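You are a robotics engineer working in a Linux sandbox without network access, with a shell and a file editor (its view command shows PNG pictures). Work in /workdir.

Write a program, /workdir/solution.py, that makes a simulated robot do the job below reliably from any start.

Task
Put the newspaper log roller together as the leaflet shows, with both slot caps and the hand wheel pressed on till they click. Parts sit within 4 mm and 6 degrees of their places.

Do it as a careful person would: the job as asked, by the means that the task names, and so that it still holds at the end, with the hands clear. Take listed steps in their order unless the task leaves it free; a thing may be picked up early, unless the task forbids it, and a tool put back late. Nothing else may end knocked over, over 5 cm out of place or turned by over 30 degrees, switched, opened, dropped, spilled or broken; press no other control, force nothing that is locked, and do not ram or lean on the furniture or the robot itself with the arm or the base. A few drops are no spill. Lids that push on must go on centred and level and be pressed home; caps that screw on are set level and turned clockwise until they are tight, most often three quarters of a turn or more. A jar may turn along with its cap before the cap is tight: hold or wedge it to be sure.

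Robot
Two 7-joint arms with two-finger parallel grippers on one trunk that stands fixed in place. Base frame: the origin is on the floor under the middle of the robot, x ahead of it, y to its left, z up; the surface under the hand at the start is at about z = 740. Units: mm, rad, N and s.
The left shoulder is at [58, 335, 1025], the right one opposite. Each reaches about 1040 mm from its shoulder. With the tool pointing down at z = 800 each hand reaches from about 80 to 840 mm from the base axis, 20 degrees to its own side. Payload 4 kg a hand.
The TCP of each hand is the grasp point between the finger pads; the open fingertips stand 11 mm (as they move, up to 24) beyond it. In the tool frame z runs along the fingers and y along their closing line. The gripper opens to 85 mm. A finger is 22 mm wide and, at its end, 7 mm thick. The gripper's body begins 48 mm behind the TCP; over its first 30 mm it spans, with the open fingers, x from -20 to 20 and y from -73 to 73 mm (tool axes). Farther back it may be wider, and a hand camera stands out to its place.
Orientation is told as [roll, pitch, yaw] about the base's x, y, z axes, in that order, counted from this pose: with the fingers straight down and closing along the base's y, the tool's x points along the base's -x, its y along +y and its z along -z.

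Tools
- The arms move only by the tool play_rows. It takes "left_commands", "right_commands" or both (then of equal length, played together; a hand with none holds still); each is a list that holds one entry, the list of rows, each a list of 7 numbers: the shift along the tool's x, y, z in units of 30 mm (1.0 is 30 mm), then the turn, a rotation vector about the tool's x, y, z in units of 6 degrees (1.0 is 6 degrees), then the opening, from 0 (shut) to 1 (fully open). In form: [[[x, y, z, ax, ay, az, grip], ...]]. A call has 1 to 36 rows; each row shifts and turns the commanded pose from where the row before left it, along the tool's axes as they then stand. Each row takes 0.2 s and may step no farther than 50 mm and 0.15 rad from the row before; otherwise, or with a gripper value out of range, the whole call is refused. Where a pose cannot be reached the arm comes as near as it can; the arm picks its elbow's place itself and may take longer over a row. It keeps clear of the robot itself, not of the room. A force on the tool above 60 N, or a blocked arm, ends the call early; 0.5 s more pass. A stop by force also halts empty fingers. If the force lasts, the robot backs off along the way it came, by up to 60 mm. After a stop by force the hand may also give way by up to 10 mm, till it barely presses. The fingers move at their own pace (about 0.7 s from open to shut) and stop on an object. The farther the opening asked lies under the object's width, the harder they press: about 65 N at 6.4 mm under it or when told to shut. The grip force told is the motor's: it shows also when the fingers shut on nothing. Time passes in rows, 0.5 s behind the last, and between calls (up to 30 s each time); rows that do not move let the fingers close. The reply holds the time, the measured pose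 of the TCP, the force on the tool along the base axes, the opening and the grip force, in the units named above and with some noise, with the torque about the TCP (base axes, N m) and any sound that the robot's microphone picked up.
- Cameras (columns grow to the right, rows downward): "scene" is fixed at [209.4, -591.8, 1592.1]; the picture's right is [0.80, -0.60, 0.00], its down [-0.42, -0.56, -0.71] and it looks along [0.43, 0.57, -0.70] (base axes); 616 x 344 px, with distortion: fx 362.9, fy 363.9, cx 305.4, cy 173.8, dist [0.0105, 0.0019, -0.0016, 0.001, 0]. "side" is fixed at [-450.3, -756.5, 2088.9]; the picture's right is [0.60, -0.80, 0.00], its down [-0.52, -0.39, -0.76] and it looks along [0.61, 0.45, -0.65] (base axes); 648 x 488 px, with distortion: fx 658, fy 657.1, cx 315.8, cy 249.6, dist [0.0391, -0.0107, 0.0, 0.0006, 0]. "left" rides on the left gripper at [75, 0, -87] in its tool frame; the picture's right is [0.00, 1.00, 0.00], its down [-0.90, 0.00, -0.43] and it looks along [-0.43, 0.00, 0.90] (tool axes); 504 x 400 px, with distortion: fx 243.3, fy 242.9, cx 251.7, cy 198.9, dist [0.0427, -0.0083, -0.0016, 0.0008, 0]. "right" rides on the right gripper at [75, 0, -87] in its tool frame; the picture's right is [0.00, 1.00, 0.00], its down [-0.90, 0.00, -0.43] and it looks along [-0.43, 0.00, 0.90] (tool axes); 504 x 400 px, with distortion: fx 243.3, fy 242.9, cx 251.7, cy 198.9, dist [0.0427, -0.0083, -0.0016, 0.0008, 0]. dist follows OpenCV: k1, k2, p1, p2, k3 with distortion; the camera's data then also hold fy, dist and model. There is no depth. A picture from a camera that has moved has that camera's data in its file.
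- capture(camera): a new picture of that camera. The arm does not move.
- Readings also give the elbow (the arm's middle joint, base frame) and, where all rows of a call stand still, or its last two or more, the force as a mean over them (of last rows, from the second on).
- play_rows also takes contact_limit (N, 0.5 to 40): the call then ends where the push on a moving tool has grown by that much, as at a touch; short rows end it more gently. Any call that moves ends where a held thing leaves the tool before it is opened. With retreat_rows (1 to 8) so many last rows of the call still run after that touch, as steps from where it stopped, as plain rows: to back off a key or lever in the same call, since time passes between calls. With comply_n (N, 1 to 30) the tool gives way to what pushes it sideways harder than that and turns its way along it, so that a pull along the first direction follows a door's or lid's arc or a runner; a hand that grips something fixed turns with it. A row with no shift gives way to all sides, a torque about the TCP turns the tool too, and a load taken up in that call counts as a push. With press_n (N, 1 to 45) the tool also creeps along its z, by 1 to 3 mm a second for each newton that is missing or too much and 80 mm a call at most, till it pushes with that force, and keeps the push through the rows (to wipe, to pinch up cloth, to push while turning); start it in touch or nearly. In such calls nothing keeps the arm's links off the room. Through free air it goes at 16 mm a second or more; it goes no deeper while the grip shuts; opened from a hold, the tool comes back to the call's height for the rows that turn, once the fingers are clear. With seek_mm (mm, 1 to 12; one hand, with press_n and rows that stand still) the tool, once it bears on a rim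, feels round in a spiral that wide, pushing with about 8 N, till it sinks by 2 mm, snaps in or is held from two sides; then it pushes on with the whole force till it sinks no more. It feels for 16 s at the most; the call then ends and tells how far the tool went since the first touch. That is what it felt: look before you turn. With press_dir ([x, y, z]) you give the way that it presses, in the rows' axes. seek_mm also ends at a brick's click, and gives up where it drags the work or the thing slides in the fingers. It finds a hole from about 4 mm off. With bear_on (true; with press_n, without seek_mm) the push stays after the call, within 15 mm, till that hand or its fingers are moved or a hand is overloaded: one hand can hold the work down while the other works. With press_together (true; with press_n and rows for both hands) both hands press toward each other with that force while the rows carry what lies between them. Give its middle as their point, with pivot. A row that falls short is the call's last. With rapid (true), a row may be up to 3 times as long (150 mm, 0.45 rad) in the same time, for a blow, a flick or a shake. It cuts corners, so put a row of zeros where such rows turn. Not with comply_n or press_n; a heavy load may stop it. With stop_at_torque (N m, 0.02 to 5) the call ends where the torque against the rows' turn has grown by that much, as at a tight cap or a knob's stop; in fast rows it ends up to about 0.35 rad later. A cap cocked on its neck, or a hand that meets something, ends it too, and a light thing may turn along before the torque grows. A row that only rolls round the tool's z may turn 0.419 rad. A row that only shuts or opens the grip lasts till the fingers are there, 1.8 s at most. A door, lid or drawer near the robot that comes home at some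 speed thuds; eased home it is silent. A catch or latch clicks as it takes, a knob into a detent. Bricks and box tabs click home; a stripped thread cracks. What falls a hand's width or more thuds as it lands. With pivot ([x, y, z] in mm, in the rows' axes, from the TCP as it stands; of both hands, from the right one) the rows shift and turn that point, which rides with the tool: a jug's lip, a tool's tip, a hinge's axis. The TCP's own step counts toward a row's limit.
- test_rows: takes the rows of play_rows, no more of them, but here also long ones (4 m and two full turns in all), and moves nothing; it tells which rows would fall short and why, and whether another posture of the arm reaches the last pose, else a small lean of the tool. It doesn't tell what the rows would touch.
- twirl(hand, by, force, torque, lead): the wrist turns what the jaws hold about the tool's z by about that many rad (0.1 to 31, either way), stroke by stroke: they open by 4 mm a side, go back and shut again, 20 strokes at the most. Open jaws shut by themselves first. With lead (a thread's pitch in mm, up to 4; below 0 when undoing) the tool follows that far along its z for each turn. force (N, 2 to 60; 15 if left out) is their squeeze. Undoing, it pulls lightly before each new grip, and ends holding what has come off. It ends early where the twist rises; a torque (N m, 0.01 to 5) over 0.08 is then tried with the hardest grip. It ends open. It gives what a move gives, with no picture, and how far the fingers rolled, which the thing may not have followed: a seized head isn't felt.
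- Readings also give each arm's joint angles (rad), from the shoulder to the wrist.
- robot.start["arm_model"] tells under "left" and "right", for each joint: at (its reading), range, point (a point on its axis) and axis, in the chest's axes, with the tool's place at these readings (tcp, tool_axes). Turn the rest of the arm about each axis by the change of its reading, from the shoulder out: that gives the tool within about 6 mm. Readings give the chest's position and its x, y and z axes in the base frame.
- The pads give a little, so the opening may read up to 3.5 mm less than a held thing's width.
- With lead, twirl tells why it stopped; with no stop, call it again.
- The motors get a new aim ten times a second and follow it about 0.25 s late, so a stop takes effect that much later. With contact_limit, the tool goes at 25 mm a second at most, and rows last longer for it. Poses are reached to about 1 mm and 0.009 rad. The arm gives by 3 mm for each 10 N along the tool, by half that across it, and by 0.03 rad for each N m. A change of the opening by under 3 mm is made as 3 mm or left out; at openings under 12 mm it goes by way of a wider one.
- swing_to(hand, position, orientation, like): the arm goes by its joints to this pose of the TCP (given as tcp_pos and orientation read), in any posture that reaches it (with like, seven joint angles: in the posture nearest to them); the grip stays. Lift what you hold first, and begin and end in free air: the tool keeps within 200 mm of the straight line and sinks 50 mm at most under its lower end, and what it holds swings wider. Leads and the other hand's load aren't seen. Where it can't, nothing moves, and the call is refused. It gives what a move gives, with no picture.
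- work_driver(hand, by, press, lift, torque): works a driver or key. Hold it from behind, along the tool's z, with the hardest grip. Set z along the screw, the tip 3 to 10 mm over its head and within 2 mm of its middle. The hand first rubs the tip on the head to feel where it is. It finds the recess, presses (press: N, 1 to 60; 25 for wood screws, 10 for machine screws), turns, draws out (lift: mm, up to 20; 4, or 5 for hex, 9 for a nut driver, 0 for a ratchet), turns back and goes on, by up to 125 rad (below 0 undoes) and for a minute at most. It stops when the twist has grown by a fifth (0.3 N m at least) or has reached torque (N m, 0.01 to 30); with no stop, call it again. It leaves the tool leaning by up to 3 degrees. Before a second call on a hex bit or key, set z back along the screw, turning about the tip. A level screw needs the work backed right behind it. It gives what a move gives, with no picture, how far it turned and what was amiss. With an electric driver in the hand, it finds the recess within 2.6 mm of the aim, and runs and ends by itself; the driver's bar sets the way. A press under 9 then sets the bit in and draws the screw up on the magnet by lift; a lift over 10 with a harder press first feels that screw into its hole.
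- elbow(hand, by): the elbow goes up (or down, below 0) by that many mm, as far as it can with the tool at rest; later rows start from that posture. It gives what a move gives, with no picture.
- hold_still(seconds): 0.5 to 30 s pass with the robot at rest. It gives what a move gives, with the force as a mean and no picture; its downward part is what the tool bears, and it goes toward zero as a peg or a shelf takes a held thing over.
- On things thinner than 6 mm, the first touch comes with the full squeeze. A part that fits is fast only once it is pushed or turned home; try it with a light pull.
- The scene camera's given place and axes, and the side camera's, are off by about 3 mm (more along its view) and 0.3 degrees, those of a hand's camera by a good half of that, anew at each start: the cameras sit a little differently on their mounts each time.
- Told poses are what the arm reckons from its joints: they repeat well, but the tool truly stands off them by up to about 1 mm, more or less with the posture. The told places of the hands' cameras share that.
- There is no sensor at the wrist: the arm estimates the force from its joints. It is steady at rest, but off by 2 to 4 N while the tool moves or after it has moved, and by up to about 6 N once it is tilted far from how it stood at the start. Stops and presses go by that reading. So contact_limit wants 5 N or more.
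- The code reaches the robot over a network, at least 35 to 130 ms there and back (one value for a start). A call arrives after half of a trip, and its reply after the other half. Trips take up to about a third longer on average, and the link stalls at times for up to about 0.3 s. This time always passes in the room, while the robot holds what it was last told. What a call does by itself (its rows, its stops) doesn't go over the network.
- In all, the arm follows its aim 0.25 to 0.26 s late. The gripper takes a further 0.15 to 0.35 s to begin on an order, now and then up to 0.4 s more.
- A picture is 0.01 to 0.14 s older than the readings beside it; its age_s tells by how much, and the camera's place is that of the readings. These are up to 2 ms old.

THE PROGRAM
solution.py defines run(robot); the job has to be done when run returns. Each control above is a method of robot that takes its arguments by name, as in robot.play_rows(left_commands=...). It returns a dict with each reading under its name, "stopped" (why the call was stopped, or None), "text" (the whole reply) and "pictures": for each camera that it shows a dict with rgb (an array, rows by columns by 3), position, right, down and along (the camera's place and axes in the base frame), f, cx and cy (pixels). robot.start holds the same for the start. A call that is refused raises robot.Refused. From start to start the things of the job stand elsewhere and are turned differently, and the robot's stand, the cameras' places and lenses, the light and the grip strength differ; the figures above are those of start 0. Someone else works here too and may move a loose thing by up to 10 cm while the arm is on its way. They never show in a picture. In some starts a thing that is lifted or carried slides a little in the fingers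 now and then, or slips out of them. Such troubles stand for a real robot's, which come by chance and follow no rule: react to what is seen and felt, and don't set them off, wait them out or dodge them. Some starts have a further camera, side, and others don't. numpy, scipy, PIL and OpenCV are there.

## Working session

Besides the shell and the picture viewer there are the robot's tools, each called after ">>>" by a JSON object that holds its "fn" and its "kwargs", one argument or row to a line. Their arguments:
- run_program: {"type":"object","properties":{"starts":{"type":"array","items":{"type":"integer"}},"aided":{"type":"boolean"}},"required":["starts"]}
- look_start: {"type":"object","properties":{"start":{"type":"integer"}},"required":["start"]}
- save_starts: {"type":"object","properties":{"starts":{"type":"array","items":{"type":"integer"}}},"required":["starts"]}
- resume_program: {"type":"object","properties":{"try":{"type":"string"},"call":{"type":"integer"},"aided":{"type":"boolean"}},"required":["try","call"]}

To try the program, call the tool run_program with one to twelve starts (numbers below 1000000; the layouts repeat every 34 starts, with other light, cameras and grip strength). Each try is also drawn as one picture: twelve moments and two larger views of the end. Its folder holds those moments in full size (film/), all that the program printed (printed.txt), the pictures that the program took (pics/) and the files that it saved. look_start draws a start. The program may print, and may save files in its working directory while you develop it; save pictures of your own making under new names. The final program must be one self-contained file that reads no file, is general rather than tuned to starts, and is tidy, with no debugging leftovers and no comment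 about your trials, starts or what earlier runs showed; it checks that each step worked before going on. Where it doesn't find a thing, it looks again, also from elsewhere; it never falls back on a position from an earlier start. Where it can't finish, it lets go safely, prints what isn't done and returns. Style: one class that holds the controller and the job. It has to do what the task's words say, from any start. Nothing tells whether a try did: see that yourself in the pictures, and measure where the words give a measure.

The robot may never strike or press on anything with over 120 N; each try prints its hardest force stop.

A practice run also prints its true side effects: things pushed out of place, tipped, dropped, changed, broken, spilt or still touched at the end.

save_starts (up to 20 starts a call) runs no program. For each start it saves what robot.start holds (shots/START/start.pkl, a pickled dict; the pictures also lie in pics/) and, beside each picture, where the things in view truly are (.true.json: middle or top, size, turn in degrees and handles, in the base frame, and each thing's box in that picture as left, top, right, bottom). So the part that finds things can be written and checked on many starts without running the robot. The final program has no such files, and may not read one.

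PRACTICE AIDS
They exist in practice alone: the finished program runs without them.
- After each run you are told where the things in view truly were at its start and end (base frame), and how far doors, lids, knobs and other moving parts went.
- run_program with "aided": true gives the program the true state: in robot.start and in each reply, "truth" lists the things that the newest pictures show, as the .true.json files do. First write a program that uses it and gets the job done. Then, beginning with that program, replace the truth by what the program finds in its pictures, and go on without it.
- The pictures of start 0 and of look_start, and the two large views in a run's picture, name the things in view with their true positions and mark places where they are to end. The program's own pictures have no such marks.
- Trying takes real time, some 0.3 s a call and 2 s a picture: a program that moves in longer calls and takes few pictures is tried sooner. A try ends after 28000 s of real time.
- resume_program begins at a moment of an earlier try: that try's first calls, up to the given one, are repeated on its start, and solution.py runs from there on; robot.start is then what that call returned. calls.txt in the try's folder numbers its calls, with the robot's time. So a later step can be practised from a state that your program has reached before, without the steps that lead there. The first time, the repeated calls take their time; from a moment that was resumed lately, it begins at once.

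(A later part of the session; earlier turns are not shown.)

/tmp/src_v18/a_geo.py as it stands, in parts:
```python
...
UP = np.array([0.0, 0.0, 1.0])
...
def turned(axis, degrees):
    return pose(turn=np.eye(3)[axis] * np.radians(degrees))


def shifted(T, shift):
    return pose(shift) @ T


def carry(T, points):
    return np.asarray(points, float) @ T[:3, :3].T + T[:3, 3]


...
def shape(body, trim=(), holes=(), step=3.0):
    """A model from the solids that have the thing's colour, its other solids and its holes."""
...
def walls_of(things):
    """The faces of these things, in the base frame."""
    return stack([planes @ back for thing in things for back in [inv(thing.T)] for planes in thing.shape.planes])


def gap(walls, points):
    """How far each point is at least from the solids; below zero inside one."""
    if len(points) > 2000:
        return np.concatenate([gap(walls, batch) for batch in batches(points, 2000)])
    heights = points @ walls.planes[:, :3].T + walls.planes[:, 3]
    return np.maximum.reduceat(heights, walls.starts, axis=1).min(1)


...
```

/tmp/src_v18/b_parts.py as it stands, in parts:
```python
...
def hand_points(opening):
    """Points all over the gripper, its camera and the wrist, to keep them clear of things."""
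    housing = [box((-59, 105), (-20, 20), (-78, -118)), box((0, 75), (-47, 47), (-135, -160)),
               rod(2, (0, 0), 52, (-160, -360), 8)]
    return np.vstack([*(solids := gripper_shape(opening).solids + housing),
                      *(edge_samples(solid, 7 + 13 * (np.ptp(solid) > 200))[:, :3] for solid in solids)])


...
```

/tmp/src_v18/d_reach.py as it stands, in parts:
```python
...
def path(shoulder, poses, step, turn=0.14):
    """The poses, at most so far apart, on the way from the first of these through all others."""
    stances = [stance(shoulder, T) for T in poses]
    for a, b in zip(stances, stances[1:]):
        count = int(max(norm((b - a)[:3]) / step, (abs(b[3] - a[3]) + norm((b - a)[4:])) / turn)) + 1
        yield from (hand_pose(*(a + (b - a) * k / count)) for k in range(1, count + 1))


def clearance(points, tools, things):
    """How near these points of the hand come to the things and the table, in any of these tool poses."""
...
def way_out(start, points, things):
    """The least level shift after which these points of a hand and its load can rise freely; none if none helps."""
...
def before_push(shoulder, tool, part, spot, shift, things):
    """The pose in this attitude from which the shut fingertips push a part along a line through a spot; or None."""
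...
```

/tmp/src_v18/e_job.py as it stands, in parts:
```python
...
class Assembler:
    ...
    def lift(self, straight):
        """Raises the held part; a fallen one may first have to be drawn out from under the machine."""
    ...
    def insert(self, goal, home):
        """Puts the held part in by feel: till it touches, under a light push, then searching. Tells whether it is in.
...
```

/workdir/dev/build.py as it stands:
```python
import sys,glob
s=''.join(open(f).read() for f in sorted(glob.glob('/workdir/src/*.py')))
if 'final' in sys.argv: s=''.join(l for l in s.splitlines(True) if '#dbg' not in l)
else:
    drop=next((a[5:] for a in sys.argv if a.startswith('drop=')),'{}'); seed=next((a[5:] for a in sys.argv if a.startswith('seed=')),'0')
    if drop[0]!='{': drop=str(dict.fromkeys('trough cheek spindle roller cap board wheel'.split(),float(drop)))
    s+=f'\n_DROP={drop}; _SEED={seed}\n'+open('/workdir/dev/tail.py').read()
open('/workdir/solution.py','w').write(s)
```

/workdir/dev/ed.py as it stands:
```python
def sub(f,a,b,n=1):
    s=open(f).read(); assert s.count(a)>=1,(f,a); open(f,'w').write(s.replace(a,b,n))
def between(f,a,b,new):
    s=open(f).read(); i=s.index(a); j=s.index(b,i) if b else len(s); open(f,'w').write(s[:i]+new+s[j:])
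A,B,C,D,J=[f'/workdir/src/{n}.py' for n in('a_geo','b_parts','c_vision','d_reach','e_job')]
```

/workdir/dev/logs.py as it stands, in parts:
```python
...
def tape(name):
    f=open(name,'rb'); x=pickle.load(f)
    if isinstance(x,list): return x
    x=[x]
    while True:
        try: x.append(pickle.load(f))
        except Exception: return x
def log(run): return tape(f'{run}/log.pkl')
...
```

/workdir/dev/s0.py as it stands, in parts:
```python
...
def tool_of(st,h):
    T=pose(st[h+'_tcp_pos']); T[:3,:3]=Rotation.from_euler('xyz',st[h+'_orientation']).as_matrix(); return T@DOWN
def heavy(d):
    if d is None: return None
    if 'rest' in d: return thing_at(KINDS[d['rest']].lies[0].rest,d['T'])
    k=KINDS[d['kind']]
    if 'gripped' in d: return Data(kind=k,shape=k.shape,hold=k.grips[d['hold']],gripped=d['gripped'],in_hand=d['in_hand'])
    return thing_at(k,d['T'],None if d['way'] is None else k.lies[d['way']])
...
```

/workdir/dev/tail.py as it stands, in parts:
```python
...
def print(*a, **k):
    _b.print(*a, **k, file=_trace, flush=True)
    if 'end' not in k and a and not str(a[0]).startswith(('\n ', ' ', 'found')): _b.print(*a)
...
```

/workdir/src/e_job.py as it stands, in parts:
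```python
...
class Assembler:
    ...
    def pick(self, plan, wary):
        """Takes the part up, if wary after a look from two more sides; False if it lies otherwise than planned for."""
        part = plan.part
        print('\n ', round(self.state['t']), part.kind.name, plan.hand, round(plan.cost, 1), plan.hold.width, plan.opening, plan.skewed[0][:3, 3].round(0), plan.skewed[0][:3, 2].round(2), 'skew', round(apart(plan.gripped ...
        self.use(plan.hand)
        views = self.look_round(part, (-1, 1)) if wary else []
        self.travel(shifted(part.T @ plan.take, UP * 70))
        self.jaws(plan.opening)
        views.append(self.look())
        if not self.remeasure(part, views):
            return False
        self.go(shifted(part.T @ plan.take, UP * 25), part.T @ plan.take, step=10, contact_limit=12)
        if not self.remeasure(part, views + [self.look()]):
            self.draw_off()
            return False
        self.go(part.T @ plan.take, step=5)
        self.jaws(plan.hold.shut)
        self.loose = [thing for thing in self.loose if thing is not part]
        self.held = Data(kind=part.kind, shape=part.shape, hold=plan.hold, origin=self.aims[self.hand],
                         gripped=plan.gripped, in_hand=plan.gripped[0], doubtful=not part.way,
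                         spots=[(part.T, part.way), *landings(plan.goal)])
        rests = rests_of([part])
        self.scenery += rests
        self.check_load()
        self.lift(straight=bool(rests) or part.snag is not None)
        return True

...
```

>>> {"fn": "run_program", "kwargs": {
  "starts": [254,255,256,257,258,259,260,261,262,263],
  "aided": true
}}

```text
start 254: the program ran to its end; ended at 1068 s after 564 calls; force stops 0; side effects: none; picture: runs/055_start254/film.png
truly, at the start (base frame, mm): side cheek middle [560.0, 458.0, 808.0], turned -60.0 degrees; side cheek middle [586.0, 413.0, 808.0], turned -60.0 degrees; water trough middle [649.0, 205.0, 754.0], turned -5.0 degrees; feed board middle [412.0, 218.0, 746.0], turned 102.0 degrees; winding spindle middle [691.0, -246.0, 759.0], turned -90.0 degrees; pressure roller middle [678.0, -302.0, 764.0], turned -90.0 degrees; slot cap middle [640.0, 293.0, 748.0], turned -69.0 degrees; slot cap middle [797.0, 101.0, 748.0], turned -167.0 degrees; hand wheel middle [627.0, -394.0, 772.0], turned -3.0 degrees; cheek holder middle [573.0, 435.0, 753.0], turned -60.0 degrees; shaft rest middle [678.0, -274.0, 752.0], turned -90.0 degrees
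truly, at the end (base frame, mm): side cheek middle [640.0, 112.0, 818.0], turned -90.0 degrees; side cheek middle [640.0, -112.0, 818.0], turned -90.0 degrees; water trough middle [640.0, 0.0, 772.0], turned -90.0 degrees; feed board middle [580.0, 0.0, 809.0], turned 90.0 degrees; winding spindle middle [640.0, -14.0, 820.0], turned 180.0 degrees; pressure roller middle [640.0, -1.0, 846.0], turned 0.0 degrees; slot cap middle [640.0, -112.0, 876.0], turned -90.0 degrees; slot cap middle [640.0, 112.0, 876.0], turned -90.0 degrees; hand wheel middle [640.0, -151.0, 820.0], turned 0.0 degrees; cheek holder middle [573.0, 435.0, 753.0], turned -60.0 degrees; wheel rest middle [628.0, -402.0, 749.0], turned -92.0 degrees
the side cheek has left the fingers; looking again
the right hand did not arrive (stopped in row 9 (right hand): the arm was blocked; the commanded pose is now the measured one); looking again
the pressure roller has left the fingers; looking again
the slot cap has left the fingers; looking again
The log roller is put together.
cpu 116.2 calls 565 pictures 158 MB 282

start 255: the program ran to its end; ended at 1072 s after 545 calls; force stops 0; side effects: none; picture: runs/055_start255/film.png
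truly, at the start (base frame, mm): side cheek middle [555.0, 449.0, 808.0], turned -67.0 degrees; side cheek middle [575.0, 401.0, 808.0], turned -67.0 degrees; water trough middle [756.0, 158.0, 754.0], turned 93.0 degrees; feed board middle [451.0, 284.0, 746.0], turned 22.0 degrees; winding spindle middle [609.0, -220.0, 759.0], turned -97.0 degrees; pressure roller middle [589.0, -274.0, 764.0], turned -97.0 degrees; slot cap middle [476.0, -8.0, 748.0], turned 135.0 degrees; slot cap middle [821.0, 293.0, 748.0], turned -128.0 degrees; hand wheel middle [701.0, -385.0, 772.0], turned 0.0 degrees; shaft rest middle [592.0, -246.0, 752.0], turned -97.0 degrees; wheel rest middle [701.0, -392.0, 749.0], turned -90.0 degrees; cheek holder middle [565.0, 425.0, 753.0], turned -67.0 degrees
truly, at the end (base frame, mm): side cheek middle [640.0, 112.0, 818.0], turned -90.0 degrees; side cheek middle [640.0, -112.0, 818.0], turned -90.0 degrees; water trough middle [639.0, 1.0, 772.0], turned 90.0 degrees; feed board middle [580.0, 0.0, 809.0], turned -90.0 degrees; winding spindle middle [640.0, -12.0, 820.0], turned 180.0 degrees; pressure roller middle [640.0, 1.0, 846.0], turned 0.0 degrees; slot cap middle [640.0, -112.0, 876.0], turned 90.0 degrees; slot cap middle [640.0, 112.0, 876.0], turned -90.0 degrees; hand wheel middle [639.0, -149.0, 820.0], turned 0.0 degrees; cheek holder middle [564.0, 425.0, 753.0], turned -67.0 degrees
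the pressure roller has left the fingers; looking again
the pressure roller has left the fingers; looking again
the slot cap is no longer where it was; looking again
the slot cap has left the fingers; looking again
the feed board has left the fingers; looking again
The log roller is put together.
cpu 143.9 calls 546 pictures 162 MB 349

start 256: the program ran to its end; ended at 1157 s after 551 calls; force stops 0; side effects: none; picture: runs/055_start256/film.png
truly, at the start (base frame, mm): side cheek middle [610.0, 353.0, 808.0], turned -71.0 degrees; side cheek middle [627.0, 304.0, 808.0], turned -71.0 degrees; water trough middle [413.0, -48.0, 754.0], turned 115.0 degrees; feed board middle [429.0, 191.0, 746.0], turned 108.0 degrees; winding spindle middle [652.0, -324.0, 759.0], turned -94.0 degrees; pressure roller middle [635.0, -379.0, 764.0], turned -94.0 degrees; slot cap middle [777.0, 286.0, 748.0], turned -38.0 degrees; slot cap middle [721.0, 102.0, 748.0], turned -81.0 degrees; hand wheel middle [550.0, -469.0, 772.0], turned 36.0 degrees; shaft rest middle [637.0, -351.0, 752.0], turned -94.0 degrees; wheel rest middle [554.0, -475.0, 749.0], turned -54.0 degrees; cheek holder middle [619.0, 328.0, 753.0], turned -71.0 degrees
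truly, at the end (base frame, mm): side cheek middle [640.0, 12.0, 818.0], turned -90.0 degrees; side cheek middle [640.0, -212.0, 818.0], turned -90.0 degrees; water trough middle [641.0, -100.0, 772.0], turned 90.0 degrees; feed board middle [580.0, -99.0, 809.0], turned 90.0 degrees; winding spindle middle [640.0, -114.0, 820.0], turned -180.0 degrees; pressure roller middle [640.0, -101.0, 846.0], turned 0.0 degrees; slot cap middle [640.0, 13.0, 876.0], turned -90.0 degrees; slot cap middle [640.0, -212.0, 876.0], turned -90.0 degrees; hand wheel middle [640.0, -251.0, 820.0], turned 0.0 degrees; wheel rest middle [554.0, -476.0, 749.0], turned -55.0 degrees
the side cheek has left the fingers; looking again
the left hand did not arrive (None); looking again
the side cheek has left the fingers; looking again
the winding spindle has left the fingers; looking again
the hand wheel has left the fingers; looking again
the hand wheel is no longer where it was; looking again
The log roller is put together.
cpu 191.2 calls 552 pictures 156 MB 315

start 257: the program ran to its end; ended at 1963 s after 912 calls; force stops 0; side effects: none; picture: runs/055_start257/film.png
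truly, at the start (base frame, mm): side cheek middle [703.0, 412.0, 808.0], turned -84.0 degrees; side cheek middle [708.0, 361.0, 808.0], turned -84.0 degrees; water trough middle [590.0, 184.0, 754.0], turned 28.0 degrees; feed board middle [656.0, 524.0, 746.0], turned 157.0 degrees; winding spindle middle [693.0, -198.0, 759.0], turned -93.0 degrees; pressure roller middle [677.0, -253.0, 764.0], turned -93.0 degrees; slot cap middle [452.0, 348.0, 748.0], turned 64.0 degrees; slot cap middle [759.0, 278.0, 748.0], turned 161.0 degrees; hand wheel middle [805.0, -375.0, 772.0], turned 7.0 degrees; shaft rest middle [678.0, -225.0, 752.0], turned -93.0 degrees
truly, at the end (base frame, mm): side cheek middle [690.0, 112.0, 818.0], turned -90.0 degrees; side cheek middle [690.0, -112.0, 818.0], turned -90.0 degrees; water trough middle [689.0, 0.0, 772.0], turned -90.0 degrees; feed board middle [630.0, 0.0, 809.0], turned 90.0 degrees; winding spindle middle [690.0, -12.0, 820.0], turned 180.0 degrees; pressure roller middle [690.0, 1.0, 846.0], turned 180.0 degrees; slot cap middle [690.0, 112.0, 876.0], turned -90.0 degrees; slot cap middle [690.0, -112.0, 876.0], turned 90.0 degrees; hand wheel middle [690.0, -149.0, 820.0], turned 180.0 degrees
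the water trough has left the fingers; looking again
the side cheek has left the fingers; looking again
the pressure roller has left the fingers; looking again
the slot cap has left the fingers; looking again
the slot cap has left the fingers; looking again
the slot cap does not go in; looking again
the slot cap has left the fingers; looking again
the slot cap has left the fingers; looking again
the feed board has left the fingers; looking again
the feed board has left the fingers; looking again
The log roller is put together.
cpu 217.5 calls 913 pictures 278 MB 419

start 258: the program ran to its end; ended at 1344 s after 625 calls; force stops 0; side effects: none; picture: runs/055_start258/film.png
truly, at the start (base frame, mm): side cheek middle [835.0, 456.0, 808.0], turned -111.0 degrees; side cheek middle [817.0, 408.0, 808.0], turned -111.0 degrees; water trough middle [421.0, 115.0, 754.0], turned 49.0 degrees; feed board middle [455.0, 489.0, 746.0], turned 54.0 degrees; winding spindle middle [588.0, -157.0, 759.0], turned -80.0 degrees; pressure roller middle [585.0, -215.0, 764.0], turned -80.0 degrees; slot cap middle [584.0, 257.0, 748.0], turned -135.0 degrees; slot cap middle [457.0, 248.0, 748.0], turned -178.0 degrees; hand wheel middle [561.0, -352.0, 772.0], turned -23.0 degrees; shaft rest middle [580.0, -187.0, 752.0], turned -80.0 degrees; wheel rest middle [558.0, -359.0, 749.0], turned -113.0 degrees
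truly, at the end (base frame, mm): side cheek middle [640.0, 162.0, 818.0], turned -90.0 degrees; side cheek middle [640.0, -62.0, 818.0], turned -90.0 degrees; water trough middle [640.0, 51.0, 772.0], turned 90.0 degrees; feed board middle [580.0, 50.0, 809.0], turned -90.0 degrees; winding spindle middle [640.0, 36.0, 820.0], turned 0.0 degrees; pressure roller middle [640.0, 49.0, 846.0], turned 0.0 degrees; slot cap middle [640.0, 162.0, 876.0], turned -90.0 degrees; slot cap middle [640.0, -63.0, 876.0], turned 90.0 degrees; hand wheel middle [641.0, -101.0, 820.0], turned -180.0 degrees; wheel rest middle [558.0, -359.0, 749.0], turned -113.0 degrees
the side cheek has left the fingers; looking again
the winding spindle has left the fingers; looking again
the winding spindle has left the fingers; looking again
the pressure roller has left the fingers; looking again
the hand wheel has left the fingers; looking again
the hand wheel has left the fingers; looking again
the hand wheel has left the fingers; looking again
The log roller is put together.
cpu 234.4 calls 626 pictures 182 MB 322

start 259: the program ran to its end; ended at 731 s after 393 calls; force stops 0; side effects: none; picture: runs/055_start259/film.png
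truly, at the start (base frame, mm): side cheek middle [767.0, 433.0, 808.0], turned -75.0 degrees; side cheek middle [781.0, 382.0, 808.0], turned -75.0 degrees; water trough middle [524.0, 215.0, 754.0], turned -146.0 degrees; feed board middle [851.0, 241.0, 746.0], turned 149.0 degrees; winding spindle middle [671.0, -235.0, 759.0], turned -93.0 degrees; pressure roller middle [655.0, -290.0, 764.0], turned -93.0 degrees; slot cap middle [471.0, 50.0, 748.0], turned 139.0 degrees; slot cap middle [560.0, 469.0, 748.0], turned -32.0 degrees; hand wheel middle [613.0, -387.0, 772.0], turned 5.0 degrees; shaft rest middle [657.0, -262.0, 752.0], turned -93.0 degrees; wheel rest middle [613.0, -394.0, 749.0], turned -85.0 degrees
truly, at the end (base frame, mm): side cheek middle [640.0, 112.0, 818.0], turned -90.0 degrees; side cheek middle [640.0, -112.0, 818.0], turned -90.0 degrees; water trough middle [640.0, 1.0, 772.0], turned 90.0 degrees; feed board middle [580.0, 0.0, 809.0], turned 90.0 degrees; winding spindle middle [639.0, -14.0, 820.0], turned 180.0 degrees; pressure roller middle [639.0, -1.0, 846.0], turned 0.0 degrees; slot cap middle [640.0, -112.0, 876.0], turned 90.0 degrees; slot cap middle [640.0, 112.0, 876.0], turned -90.0 degrees; hand wheel middle [639.0, -151.0, 820.0], turned 0.0 degrees; wheel rest middle [613.0, -394.0, 749.0], turned -85.0 degrees
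the slot cap has left the fingers; looking again
the slot cap has left the fingers; looking again
The log roller is put together.
cpu 81.6 calls 394 pictures 100 MB 235

start 260: the program ran to its end; ended at 913 s after 451 calls; force stops 0; side effects: none; picture: runs/055_start260/film.png
truly, at the start (base frame, mm): side cheek middle [808.0, 368.0, 808.0], turned -60.0 degrees; side cheek middle [834.0, 323.0, 808.0], turned -60.0 degrees; water trough middle [647.0, 207.0, 754.0], turned -1.0 degrees; feed board middle [619.0, 280.0, 746.0], turned 179.0 degrees; winding spindle middle [560.0, -236.0, 759.0], turned -89.0 degrees; pressure roller middle [549.0, -292.0, 764.0], turned -89.0 degrees; slot cap middle [509.0, 91.0, 748.0], turned 112.0 degrees; slot cap middle [510.0, 425.0, 748.0], turned 166.0 degrees; hand wheel middle [734.0, -393.0, 772.0], turned -30.0 degrees; shaft rest middle [548.0, -264.0, 752.0], turned -89.0 degrees; leaflet middle [887.0, -101.0, 873.0], turned -74.0 degrees; wheel rest middle [731.0, -400.0, 749.0], turned -120.0 degrees
truly, at the end (base frame, mm): side cheek middle [640.0, -112.0, 818.0], turned -90.0 degrees; side cheek middle [640.0, 112.0, 818.0], turned -90.0 degrees; water trough middle [640.0, 0.0, 772.0], turned -90.0 degrees; feed board middle [580.0, 0.0, 809.0], turned 90.0 degrees; winding spindle middle [639.0, -14.0, 820.0], turned -180.0 degrees; pressure roller middle [640.0, 0.0, 847.0], turned 0.0 degrees; slot cap middle [640.0, -112.0, 876.0], turned 90.0 degrees; slot cap middle [640.0, 113.0, 876.0], turned 90.0 degrees; hand wheel middle [639.0, -151.0, 820.0], turned 0.0 degrees
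the side cheek has left the fingers; looking again
the pressure roller has left the fingers; looking again
the slot cap is no longer where it was; looking again
the slot cap has left the fingers; looking again
The log roller is put together.
cpu 97.3 calls 452 pictures 121 MB 279

start 261: the program ran to its end; ended at 1398 s after 684 calls; force stops 0; side effects: none; picture: runs/055_start261/film.png
truly, at the start (base frame, mm): side cheek middle [598.0, 398.0, 808.0], turned -96.0 degrees; side cheek middle [593.0, 347.0, 808.0], turned -96.0 degrees; water trough middle [452.0, 26.0, 754.0], turned 84.0 degrees; feed board middle [781.0, 288.0, 746.0], turned 160.0 degrees; winding spindle middle [570.0, -235.0, 759.0], turned -83.0 degrees; pressure roller middle [564.0, -292.0, 764.0], turned -83.0 degrees; slot cap middle [620.0, 277.0, 748.0], turned -142.0 degrees; slot cap middle [602.0, 185.0, 748.0], turned 14.0 degrees; hand wheel middle [659.0, -386.0, 772.0], turned 36.0 degrees; cheek holder middle [596.0, 372.0, 753.0], turned -96.0 degrees; shaft rest middle [560.0, -264.0, 752.0], turned -83.0 degrees
truly, at the end (base frame, mm): side cheek middle [640.0, 112.0, 818.0], turned 90.0 degrees; side cheek middle [640.0, -112.0, 818.0], turned 90.0 degrees; water trough middle [640.0, 0.0, 772.0], turned 90.0 degrees; feed board middle [580.0, 0.0, 809.0], turned 90.0 degrees; winding spindle middle [640.0, -14.0, 820.0], turned 180.0 degrees; pressure roller middle [639.0, 0.0, 846.0], turned -180.0 degrees; slot cap middle [640.0, 112.0, 876.0], turned 90.0 degrees; slot cap middle [640.0, -112.0, 876.0], turned -90.0 degrees; hand wheel middle [639.0, -151.0, 820.0], turned 0.0 degrees; cheek holder middle [596.0, 373.0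, 753.0], turned -96.0 degrees
the side cheek has left the fingers; looking again
the side cheek has left the fingers; looking again
the pressure roller has left the fingers; looking again
the slot cap has left the fingers; looking again
the slot cap has left the fingers; looking again
the slot cap has left the fingers; looking again
The log roller is put together.
cpu 164.4 calls 685 pictures 191 MB 381

start 262: the program ran to its end; ended at 890 s after 462 calls; force stops 0; side effects: none; picture: runs/055_start262/film.png
truly, at the start (base frame, mm): side cheek middle [663.0, 398.0, 808.0], turned -118.0 degrees; side cheek middle [639.0, 352.0, 808.0], turned -118.0 degrees; water trough middle [486.0, 248.0, 754.0], turned -2.0 degrees; feed board middle [619.0, 540.0, 746.0], turned -159.0 degrees; winding spindle middle [616.0, -226.0, 759.0], turned -81.0 degrees; pressure roller middle [612.0, -283.0, 764.0], turned -81.0 degrees; slot cap middle [854.0, 366.0, 748.0], turned 102.0 degrees; slot cap middle [740.0, 276.0, 748.0], turned -123.0 degrees; hand wheel middle [570.0, -378.0, 772.0], turned -24.0 degrees; shaft rest middle [608.0, -256.0, 752.0], turned -81.0 degrees; cheek holder middle [651.0, 375.0, 753.0], turned -118.0 degrees; wheel rest middle [567.0, -384.0, 749.0], turned -114.0 degrees
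truly, at the end (base frame, mm): side cheek middle [640.0, 112.0, 818.0], turned -90.0 degrees; side cheek middle [640.0, -112.0, 818.0], turned -90.0 degrees; water trough middle [639.0, 0.0, 772.0], turned -90.0 degrees; feed board middle [580.0, 0.0, 809.0], turned 90.0 degrees; winding spindle middle [640.0, -13.0, 820.0], turned 180.0 degrees; pressure roller middle [640.0, -1.0, 846.0], turned 0.0 degrees; slot cap middle [640.0, 113.0, 876.0], turned -90.0 degrees; slot cap middle [640.0, -112.0, 876.0], turned -90.0 degrees; hand wheel middle [640.0, -150.0, 820.0], turned 0.0 degrees; wheel rest middle [565.0, -383.0, 749.0], turned -114.0 degrees; cheek holder middle [651.0, 375.0, 753.0], turned -118.0 degrees
the slot cap has left the fingers; looking again
the slot cap is no longer where it was; looking again
the slot cap has left the fingers; looking again
the hand wheel has left the fingers; looking again
The log roller is put together.
cpu 74.3 calls 463 pictures 130 MB 239

start 263: the program ran to its end; ended at 1178 s after 559 calls; force stops 0; side effects: none; picture: runs/055_start263/film.png
truly, at the start (base frame, mm): side cheek middle [792.0, 344.0, 808.0], turned -119.0 degrees; side cheek middle [767.0, 298.0, 808.0], turned -119.0 degrees; water trough middle [447.0, -88.0, 754.0], turned 129.0 degrees; feed board middle [822.0, 124.0, 746.0], turned 121.0 degrees; winding spindle middle [576.0, -298.0, 759.0], turned -94.0 degrees; pressure roller middle [559.0, -353.0, 764.0], turned -94.0 degrees; slot cap middle [617.0, 140.0, 748.0], turned -103.0 degrees; slot cap middle [510.0, 96.0, 748.0], turned 90.0 degrees; hand wheel middle [665.0, -504.0, 772.0], turned 28.0 degrees; shaft rest middle [561.0, -325.0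, 752.0], turned -94.0 degrees; wheel rest middle [669.0, -510.0, 749.0], turned -62.0 degrees
truly, at the end (base frame, mm): side cheek middle [640.0, 12.0, 818.0], turned -90.0 degrees; side cheek middle [640.0, -212.0, 818.0], turned -90.0 degrees; water trough middle [640.0, -100.0, 772.0], turned 90.0 degrees; feed board middle [580.0, -100.0, 809.0], turned 90.0 degrees; winding spindle middle [640.0, -113.0, 820.0], turned -180.0 degrees; pressure roller middle [640.0, -100.0, 846.0], turned 0.0 degrees; slot cap middle [640.0, 12.0, 876.0], turned -90.0 degrees; slot cap middle [640.0, -212.0, 876.0], turned 90.0 degrees; hand wheel middle [641.0, -250.0, 820.0], turned 0.0 degrees; wheel rest middle [669.0, -510.0, 749.0], turned -62.0 degrees; shaft rest middle [558.0, -331.0, 752.0], turned -94.0 degrees
the water trough has left the fingers; looking again
the side cheek has left the fingers; looking again
the winding spindle has left the fingers; looking again
the pressure roller has left the fingers; looking again
the slot cap has left the fingers; looking again
The log roller is put together.
cpu 181.3 calls 560 pictures 151 MB 284
```

```bash
cd /workdir; grep -n -B10 -A8 "right hand did not arrive" runs/055_start254/trace.txt | cut -c1-260; echo; grep -n -B8 -A6 "left hand did not arrive" runs/055_start256/trace.txt | cut -c1-260; echo;  grep -n -B48 "cap does not go in" runs/055_start257/trace.txt | cut -c1-200 | head -24
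```

```text
12-   seen 0.93 0.93 [1.2 0.4]   seen 0.93 0.97 [0.5 0.4]
13-   load [ 0.2 -0.2  1. ] [-0.1 -0.  -0.1] 0.79 drift [-0.   0.3 -0.8]
14-   load [ 0.4 -0.1  0.6] [-0.  -0.  -0.1] 0.77 drift [-0.   0.5 -0.2] DROPPED side cheek hover
15-the side cheek has left the fingers; looking again
16- TROUBLE 126.4 None None 19.6 61
17-found [('cheek', [560.0, 458.0, 808.0], 0, 0.94), ('wheel', [628.0, -395.0, 772.0], 0, 0.9), ('oller', [678.0, -303.0, 764.0], 0, 0.83), ('indle', [678.0, -246.0, 759.0], 0, 0.76), ('board', [411.0, 218.0, 746.0], 0, 0.88), ('t cap', [798.0, 101.0, 748.0], 
18-   sits [3.7 2. ] [ 2.  -0.1  3.2] 0.92 0.9
19-
20-  218 side cheek right 0.0 12 38 [-0.  0. 55.] [ 0.  0. -1.] skew 0 
21-   seen 0.91 0.92 [0.1 0.2]   seen 0.91 0.95 [0.5 0.3]   aside [ -0. -48.   0.]
22:the right hand did not arrive (stopped in row 9 (right hand): the arm was blocked; the commanded pose is now the measured one); looking again
23- TROUBLE 233.0 stopped in row 9 (right hand): the arm was blocked; the commanded pose is now the measured one None 12.0 109
24-found [('cheek', [560.0, 459.0, 808.0], 0, 0.93), ('wheel', [628.0, -395.0, 772.0], 0, 0.9), ('oller', [678.0, -302.0, 764.0], 0, 0.81), ('indle', [678.0, -246.0, 759.0], 0, 0.82), ('board', [412.0, 219.0, 746.0], 0, 0.97), ('t cap', [797.0, 101.0, 748.0], 
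25-
26-  320 side cheek right 2.2 12 38 [-0.  0. 55.] [ 0.  0. -1.] skew 0 
27-   seen 0.98 0.99 [0.7 0.9]   seen 0.96 0.93 [0.2 0.3]
28-   load [-0.  -0.1 -1.5] [ 0.2  0.  -0.1] 0.86 drift [ 0.1 -0.2 -0.3]
29-   load [ 0.5  0.3 -1.7] [ 0.3 -0.   0. ] 0.86 drift [ 0.1 -0.2 -0.2]
30-   inserted True [0.3 0.1 2. ] [1.4, 0.0, 0.7] None

23-   load [ 0.7 -0.1 -1.1] [ 0.2 -0.1 -0.1] 0.9 drift [1.8 0.5 0.1]
24-   load [ 0.7  0.  -0.9] [ 0.  -0.2  0. ] 0.89 drift [1.8 0.5 0. ] DROPPED side cheek hover
25-the side cheek has left the fingers; looking again
26- TROUBLE 167.2 None None 19.7 84
27-found [('wheel', [550.0, -468.0, 772.0], 0, 0.9), ('oller', [635.0, -379.0, 764.0], 0, 0.79), ('indle', [638.0, -323.0, 759.0], 0, 0.77), ('board', [428.0, 191.0, 746.0], 0, 0.9), ('t cap', [721.0, 102.0, 748.0], 0, 0.98), ('t cap', [777.0, 287.0, 748.0], 0
28-
29-  242 side cheek left 1.1 12 38 [ 4.  0. 54.] [-0.41  0.   -0.91] skew 0 
30-   seen 0.92 0.88 [0.1 0.1]   seen 0.92 0.9 [0.1 0. ]   aside [ 0. 36.  0.]
31:the left hand did not arrive (None); looking again
32- TROUBLE 260.3 None None 12.5 127
33- DROPPED side cheek 14 16 [384. -71. 899.]
34-the side cheek has left the fingers; looking again
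35- TROUBLE 265.8 None None 26.4 129
36-found [('wheel', [551.0, -468.0, 772.0], 0, 0.86), ('oller', [635.0, -378.0, 764.0], 0, 0.79), ('indle', [639.0, -321.0, 759.0], 0, 0.71), ('board', [428.0, 192.0, 746.0], 0, 0.94), ('t cap', [720.0, 102.0, 748.0], 0, 0.99), ('t cap', [777.0, 287.0, 748.0],
37-

81-
82-  906 slot cap right 13.8 47 73 [ 0. 19. 17.] [ 0.   -0.74 -0.67] skew 8 
83-   seen 0.84 0.92 [0.3 2.5]   seen 0.79 0.58 [0.3 2.7]
84-   load [-7.9  0.   4.1] [-0.1 10.   0.1] 0.9 drift [-0.3  0.9  0.9]
85-   load [-8.1 -0.1  4.7] [-0.   9.5  0. ] 0.92 drift [-0.5  1.5  0.4]
86-   inserted True [-0.5  0.6 10.7] [-1.9, -0.1, 0.6] None
87-   pushed [-0.5  0.8 10.5] [-4.2, -0.6, 9.7] None 
88-   sought [-3.6  1.5  8.7] [-2.3, -3.7, 9.2] None 
89-
90-   load [-2.9  0.   1.4] [ 0.   1.2 -0. ] 0.7 drift [-0.4  2.   0.1]
91-   load [-6.3  0.   1. ] [ 0.   9.5 -0. ] 0.7 drift [-0.2  1.   0.5]
92-   load [-3.5 -0.   0.9] [-0.   1.5  0. ] 0.85 drift [-0.4  0.7  0.7]
93-   load [-1.5 -0.  -1.3] [-0.   0.2  0. ] 0.48 drift [-0.3  1.4  0.9]
94-   inserted True [ 0.2  0.1 14.9] [-1.3, 0.4, 1.0] None
95-   pushed [ 0.7  0.1 14.7] [-2.2, -0.4, 9.8] None 
96-   sought [ 1.   0.  14.4] [0.9, -1.5, 7.7] None 
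97-
98-   load [-10.7   0.1   8.8] [ 0.  15.4 -0. ] 0.65 drift [0.1 1.4 0.5]
99-   load [ 0.6  0.1 -2.5] [-0.  -1.1  0. ] 0.52 drift [-0.9  1.7  0.1]
100-   load [-14.8   2.6  17.3] [ 5.8 11.2  5.4] 0.79 drift [-0.1  1.4  0.8]
101-   load [-0.7  0.  -0.5] [-0.  -1.7 -0. ] 0.57 drift [-0.5  1.5  0.7]
102-   inserted True [ 0.3 -0.3 14.3] [-0.8, 0.3, -0.2] None
103-   pushed [ 0.5  0.3 14. ] [-4.0, 0.0, 9.8] None 
104-   sought [ 0.9 -0.2 13.7] [-2.1, 0.9, 7.5] None 
```

```bash
cd /workdir; export OMP_NUM_THREADS=1 OPENBLAS_NUM_THREADS=1; cat > /tmp/e1.py <<'EOF'
import sys; sys.path.insert(0,'/workdir/dev')
from ed import *
between(D,"def way_out(","def before_push(",'''def way_out(start, points, things):
    """The least level shift after which these points of a hand and its load can rise; none if none helps.

    A part in a close fit needs none as long as rising does not make the fit closer.
    """
    def free(shifts, margin):
        return all(clearance(points, [shifted(start, shift)], things) > margin for shift in shifts)

    rise, snug = np.outer(range(8, 140, 8), UP), min(clearance(points, [start], things), 0) - 1
    if not free(rise, snug):
        for distance, yaw in product((12, 24, 36, 48), range(0, 360, 45)):
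            aside = carry(turned(2, yaw), (distance, 0, 0))
            if free(aside + rise, 1) and free(np.linspace(aside, 0, distance // 4, endpoint=False) + rise[0], -1):
                return aside
    return np.zeros(3)


''')
EOF
python3 /tmp/e1.py; cat > dev/wo.py <<'EOF'
# way_out, old against new, on recorded pick-ups of fallen parts
from s0 import *
def old(start, points, things):
    for distance, yaw in [(0, 0), *product((12, 24, 36, 48), range(0, 360, 45))]:
        aside = carry(turned(2, yaw), (distance, 0, 0))
        shifts = [aside + UP * height for height in range(8, 140, 8)] + [aside / 2 + UP * 8]
        if all(clearance(points, [shifted(start, shift)], things) > min(distance, 2) - 1 for shift in shifts): return aside
    return np.zeros(3)
n=0
for r in sorted(r for a in sys.argv[1:] for r in glob.glob(f'runs/{a}*')):
    try: D=tape(r+'/snap.pkl')
    except Exception: continue
    P=[d for i,d in enumerate(D) if d['by']=='pick' and D[i-1]['by']=='pick' and d.get('fallen')]
    if not P: continue
    L=log(r)
    for d in P:
        h=d['hand']; c=d['call']
        if c+2>=len(L) or L[c+2][0]!='play_rows' or L[c+2][2][h+'_grip_force']<8: continue
        st=L[c+2][2]; tool=tool_of(st,h); M=[heavy(x) for x in d['machine']]
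        p=min((heavy(x) for x in d['loose']),key=lambda t:gap(walls_of([t]),carry(tool,[(0,0,15)]))[0])
        if p.way and p.way.rest: continue
        w=min((g.width for g in p.kind.grips),key=lambda w:abs(w-st[h+'_grip_width']))
        pts=np.vstack([hand_points(w),carry(inv(tool)@p.T,p.shape.points)]); a,b=old(tool,pts,M),way_out(tool,pts,M); n+=1
        if a.any() or b.any(): print(r[5:],c,p.kind.name,(inv(M[0].T)@p.T)[:3,3],'old',a,'new',b,round(clearance(pts,[tool],M),1),[round(clearance(pts,[shifted(tool,UP*z)],M),1) for z in (8,16,24,32,48,64)],L[c+3][2]['stopped'] and L[c+3][2]['stopped'][30:60],flush=True)
print(n)
EOF
python3 dev/wo.py 03 04 05 | sed 's/np.float64//g'
```

```text
Traceback (most recent call last):
  File "/workdir/dev/wo.py", line 15, in <module>
    L=log(r)
  File "/workdir/dev/logs.py", line 9, in log
    def log(run): return tape(f'{run}/log.pkl')
                         ~~~~^^^^^^^^^^^^^^^^^^
  File "/workdir/dev/logs.py", line 3, in tape
    f=open(name,'rb'); x=pickle.load(f)
FileNotFoundError: [Errno 2] No such file or directory: 'runs/030_start112/log.pkl'
```

```bash
cd /workdir; export OMP_NUM_THREADS=1 OPENBLAS_NUM_THREADS=1; sed -i 's/^    L=log(r)$/    try: L=log(r)\n    except Exception: continue/' dev/wo.py; python3 dev/wo.py 03 04 05 | sed 's/np.float64//g'
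```

```text
034_start138 302 hand wheel [  -6.3 -164.7   17.5] old [ -0. -12.   0.] new [ -0. -12.   0.] -0.4 [(0.2), (1.6), (8.3), (4.3), (-3.5), (-1.1)] None
050_start224 247 feed board [-67.6  -0.9  78.5] old [ -0. -24.   0.] new [0. 0. 0.] -1.2 [(-1.2), (3.6), (11.6), (14.7), (14.9), (14.9)] None
051_start225 263 feed board [-55.   -0.4  79.5] old [-24.   0.   0.] new [0. 0. 0.] -1.2 [(-1.2), (4.3), (10.1), (9.3), (8.7), (8.7)] None
051_start226 247 feed board [-55.1  -0.1  77.4] old [-24.   0.   0.] new [0. 0. 0.] -1.0 [(-1.0), (2.5), (10.5), (10.1), (9.0), (9.0)] None
051_start230 246 feed board [-63.    0.2  78.9] old [ 0. 36.  0.] new [0. 0. 0.] -1.4 [(-1.4), (4.1), (12.1), (15.4), (16.5), (16.5)] None
051_start232 276 feed board [-62.4   0.   79.1] old [-24.   0.   0.] new [0. 0. 0.] -1.1 [(-1.1), (4.3), (12.3), (15.7), (16.9), (16.9)] None
055_start254 105 side cheek [   2.  -111.1   80.8] old [ -0. -48.   0.] new [0. 0. 0.] -1.0 [(-1.0), (-0.7), (5.5), (13.5), (21.5), (34.5)]  the arm was blocked; the comm
405
```

```bash
cd /workdir; cat > /tmp/e1.py <<'EOF'
import sys; sys.path.insert(0,'/workdir/dev')
from ed import *
sub(J,"self.lift(straight=bool(rests) or part.snag is not None)","self.lift(straight=bool(rests))")
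EOF
python3 /tmp/e1.py; cp -r src /tmp/src_v19; python3 dev/build.py drop="{'hcheek':.7,'htrough':.5,'hcap':.3,'hspindle':.3,'hroller':.3,'pin':.5,'hwheel':.3}" seed=6
```

```text
(no output)
```

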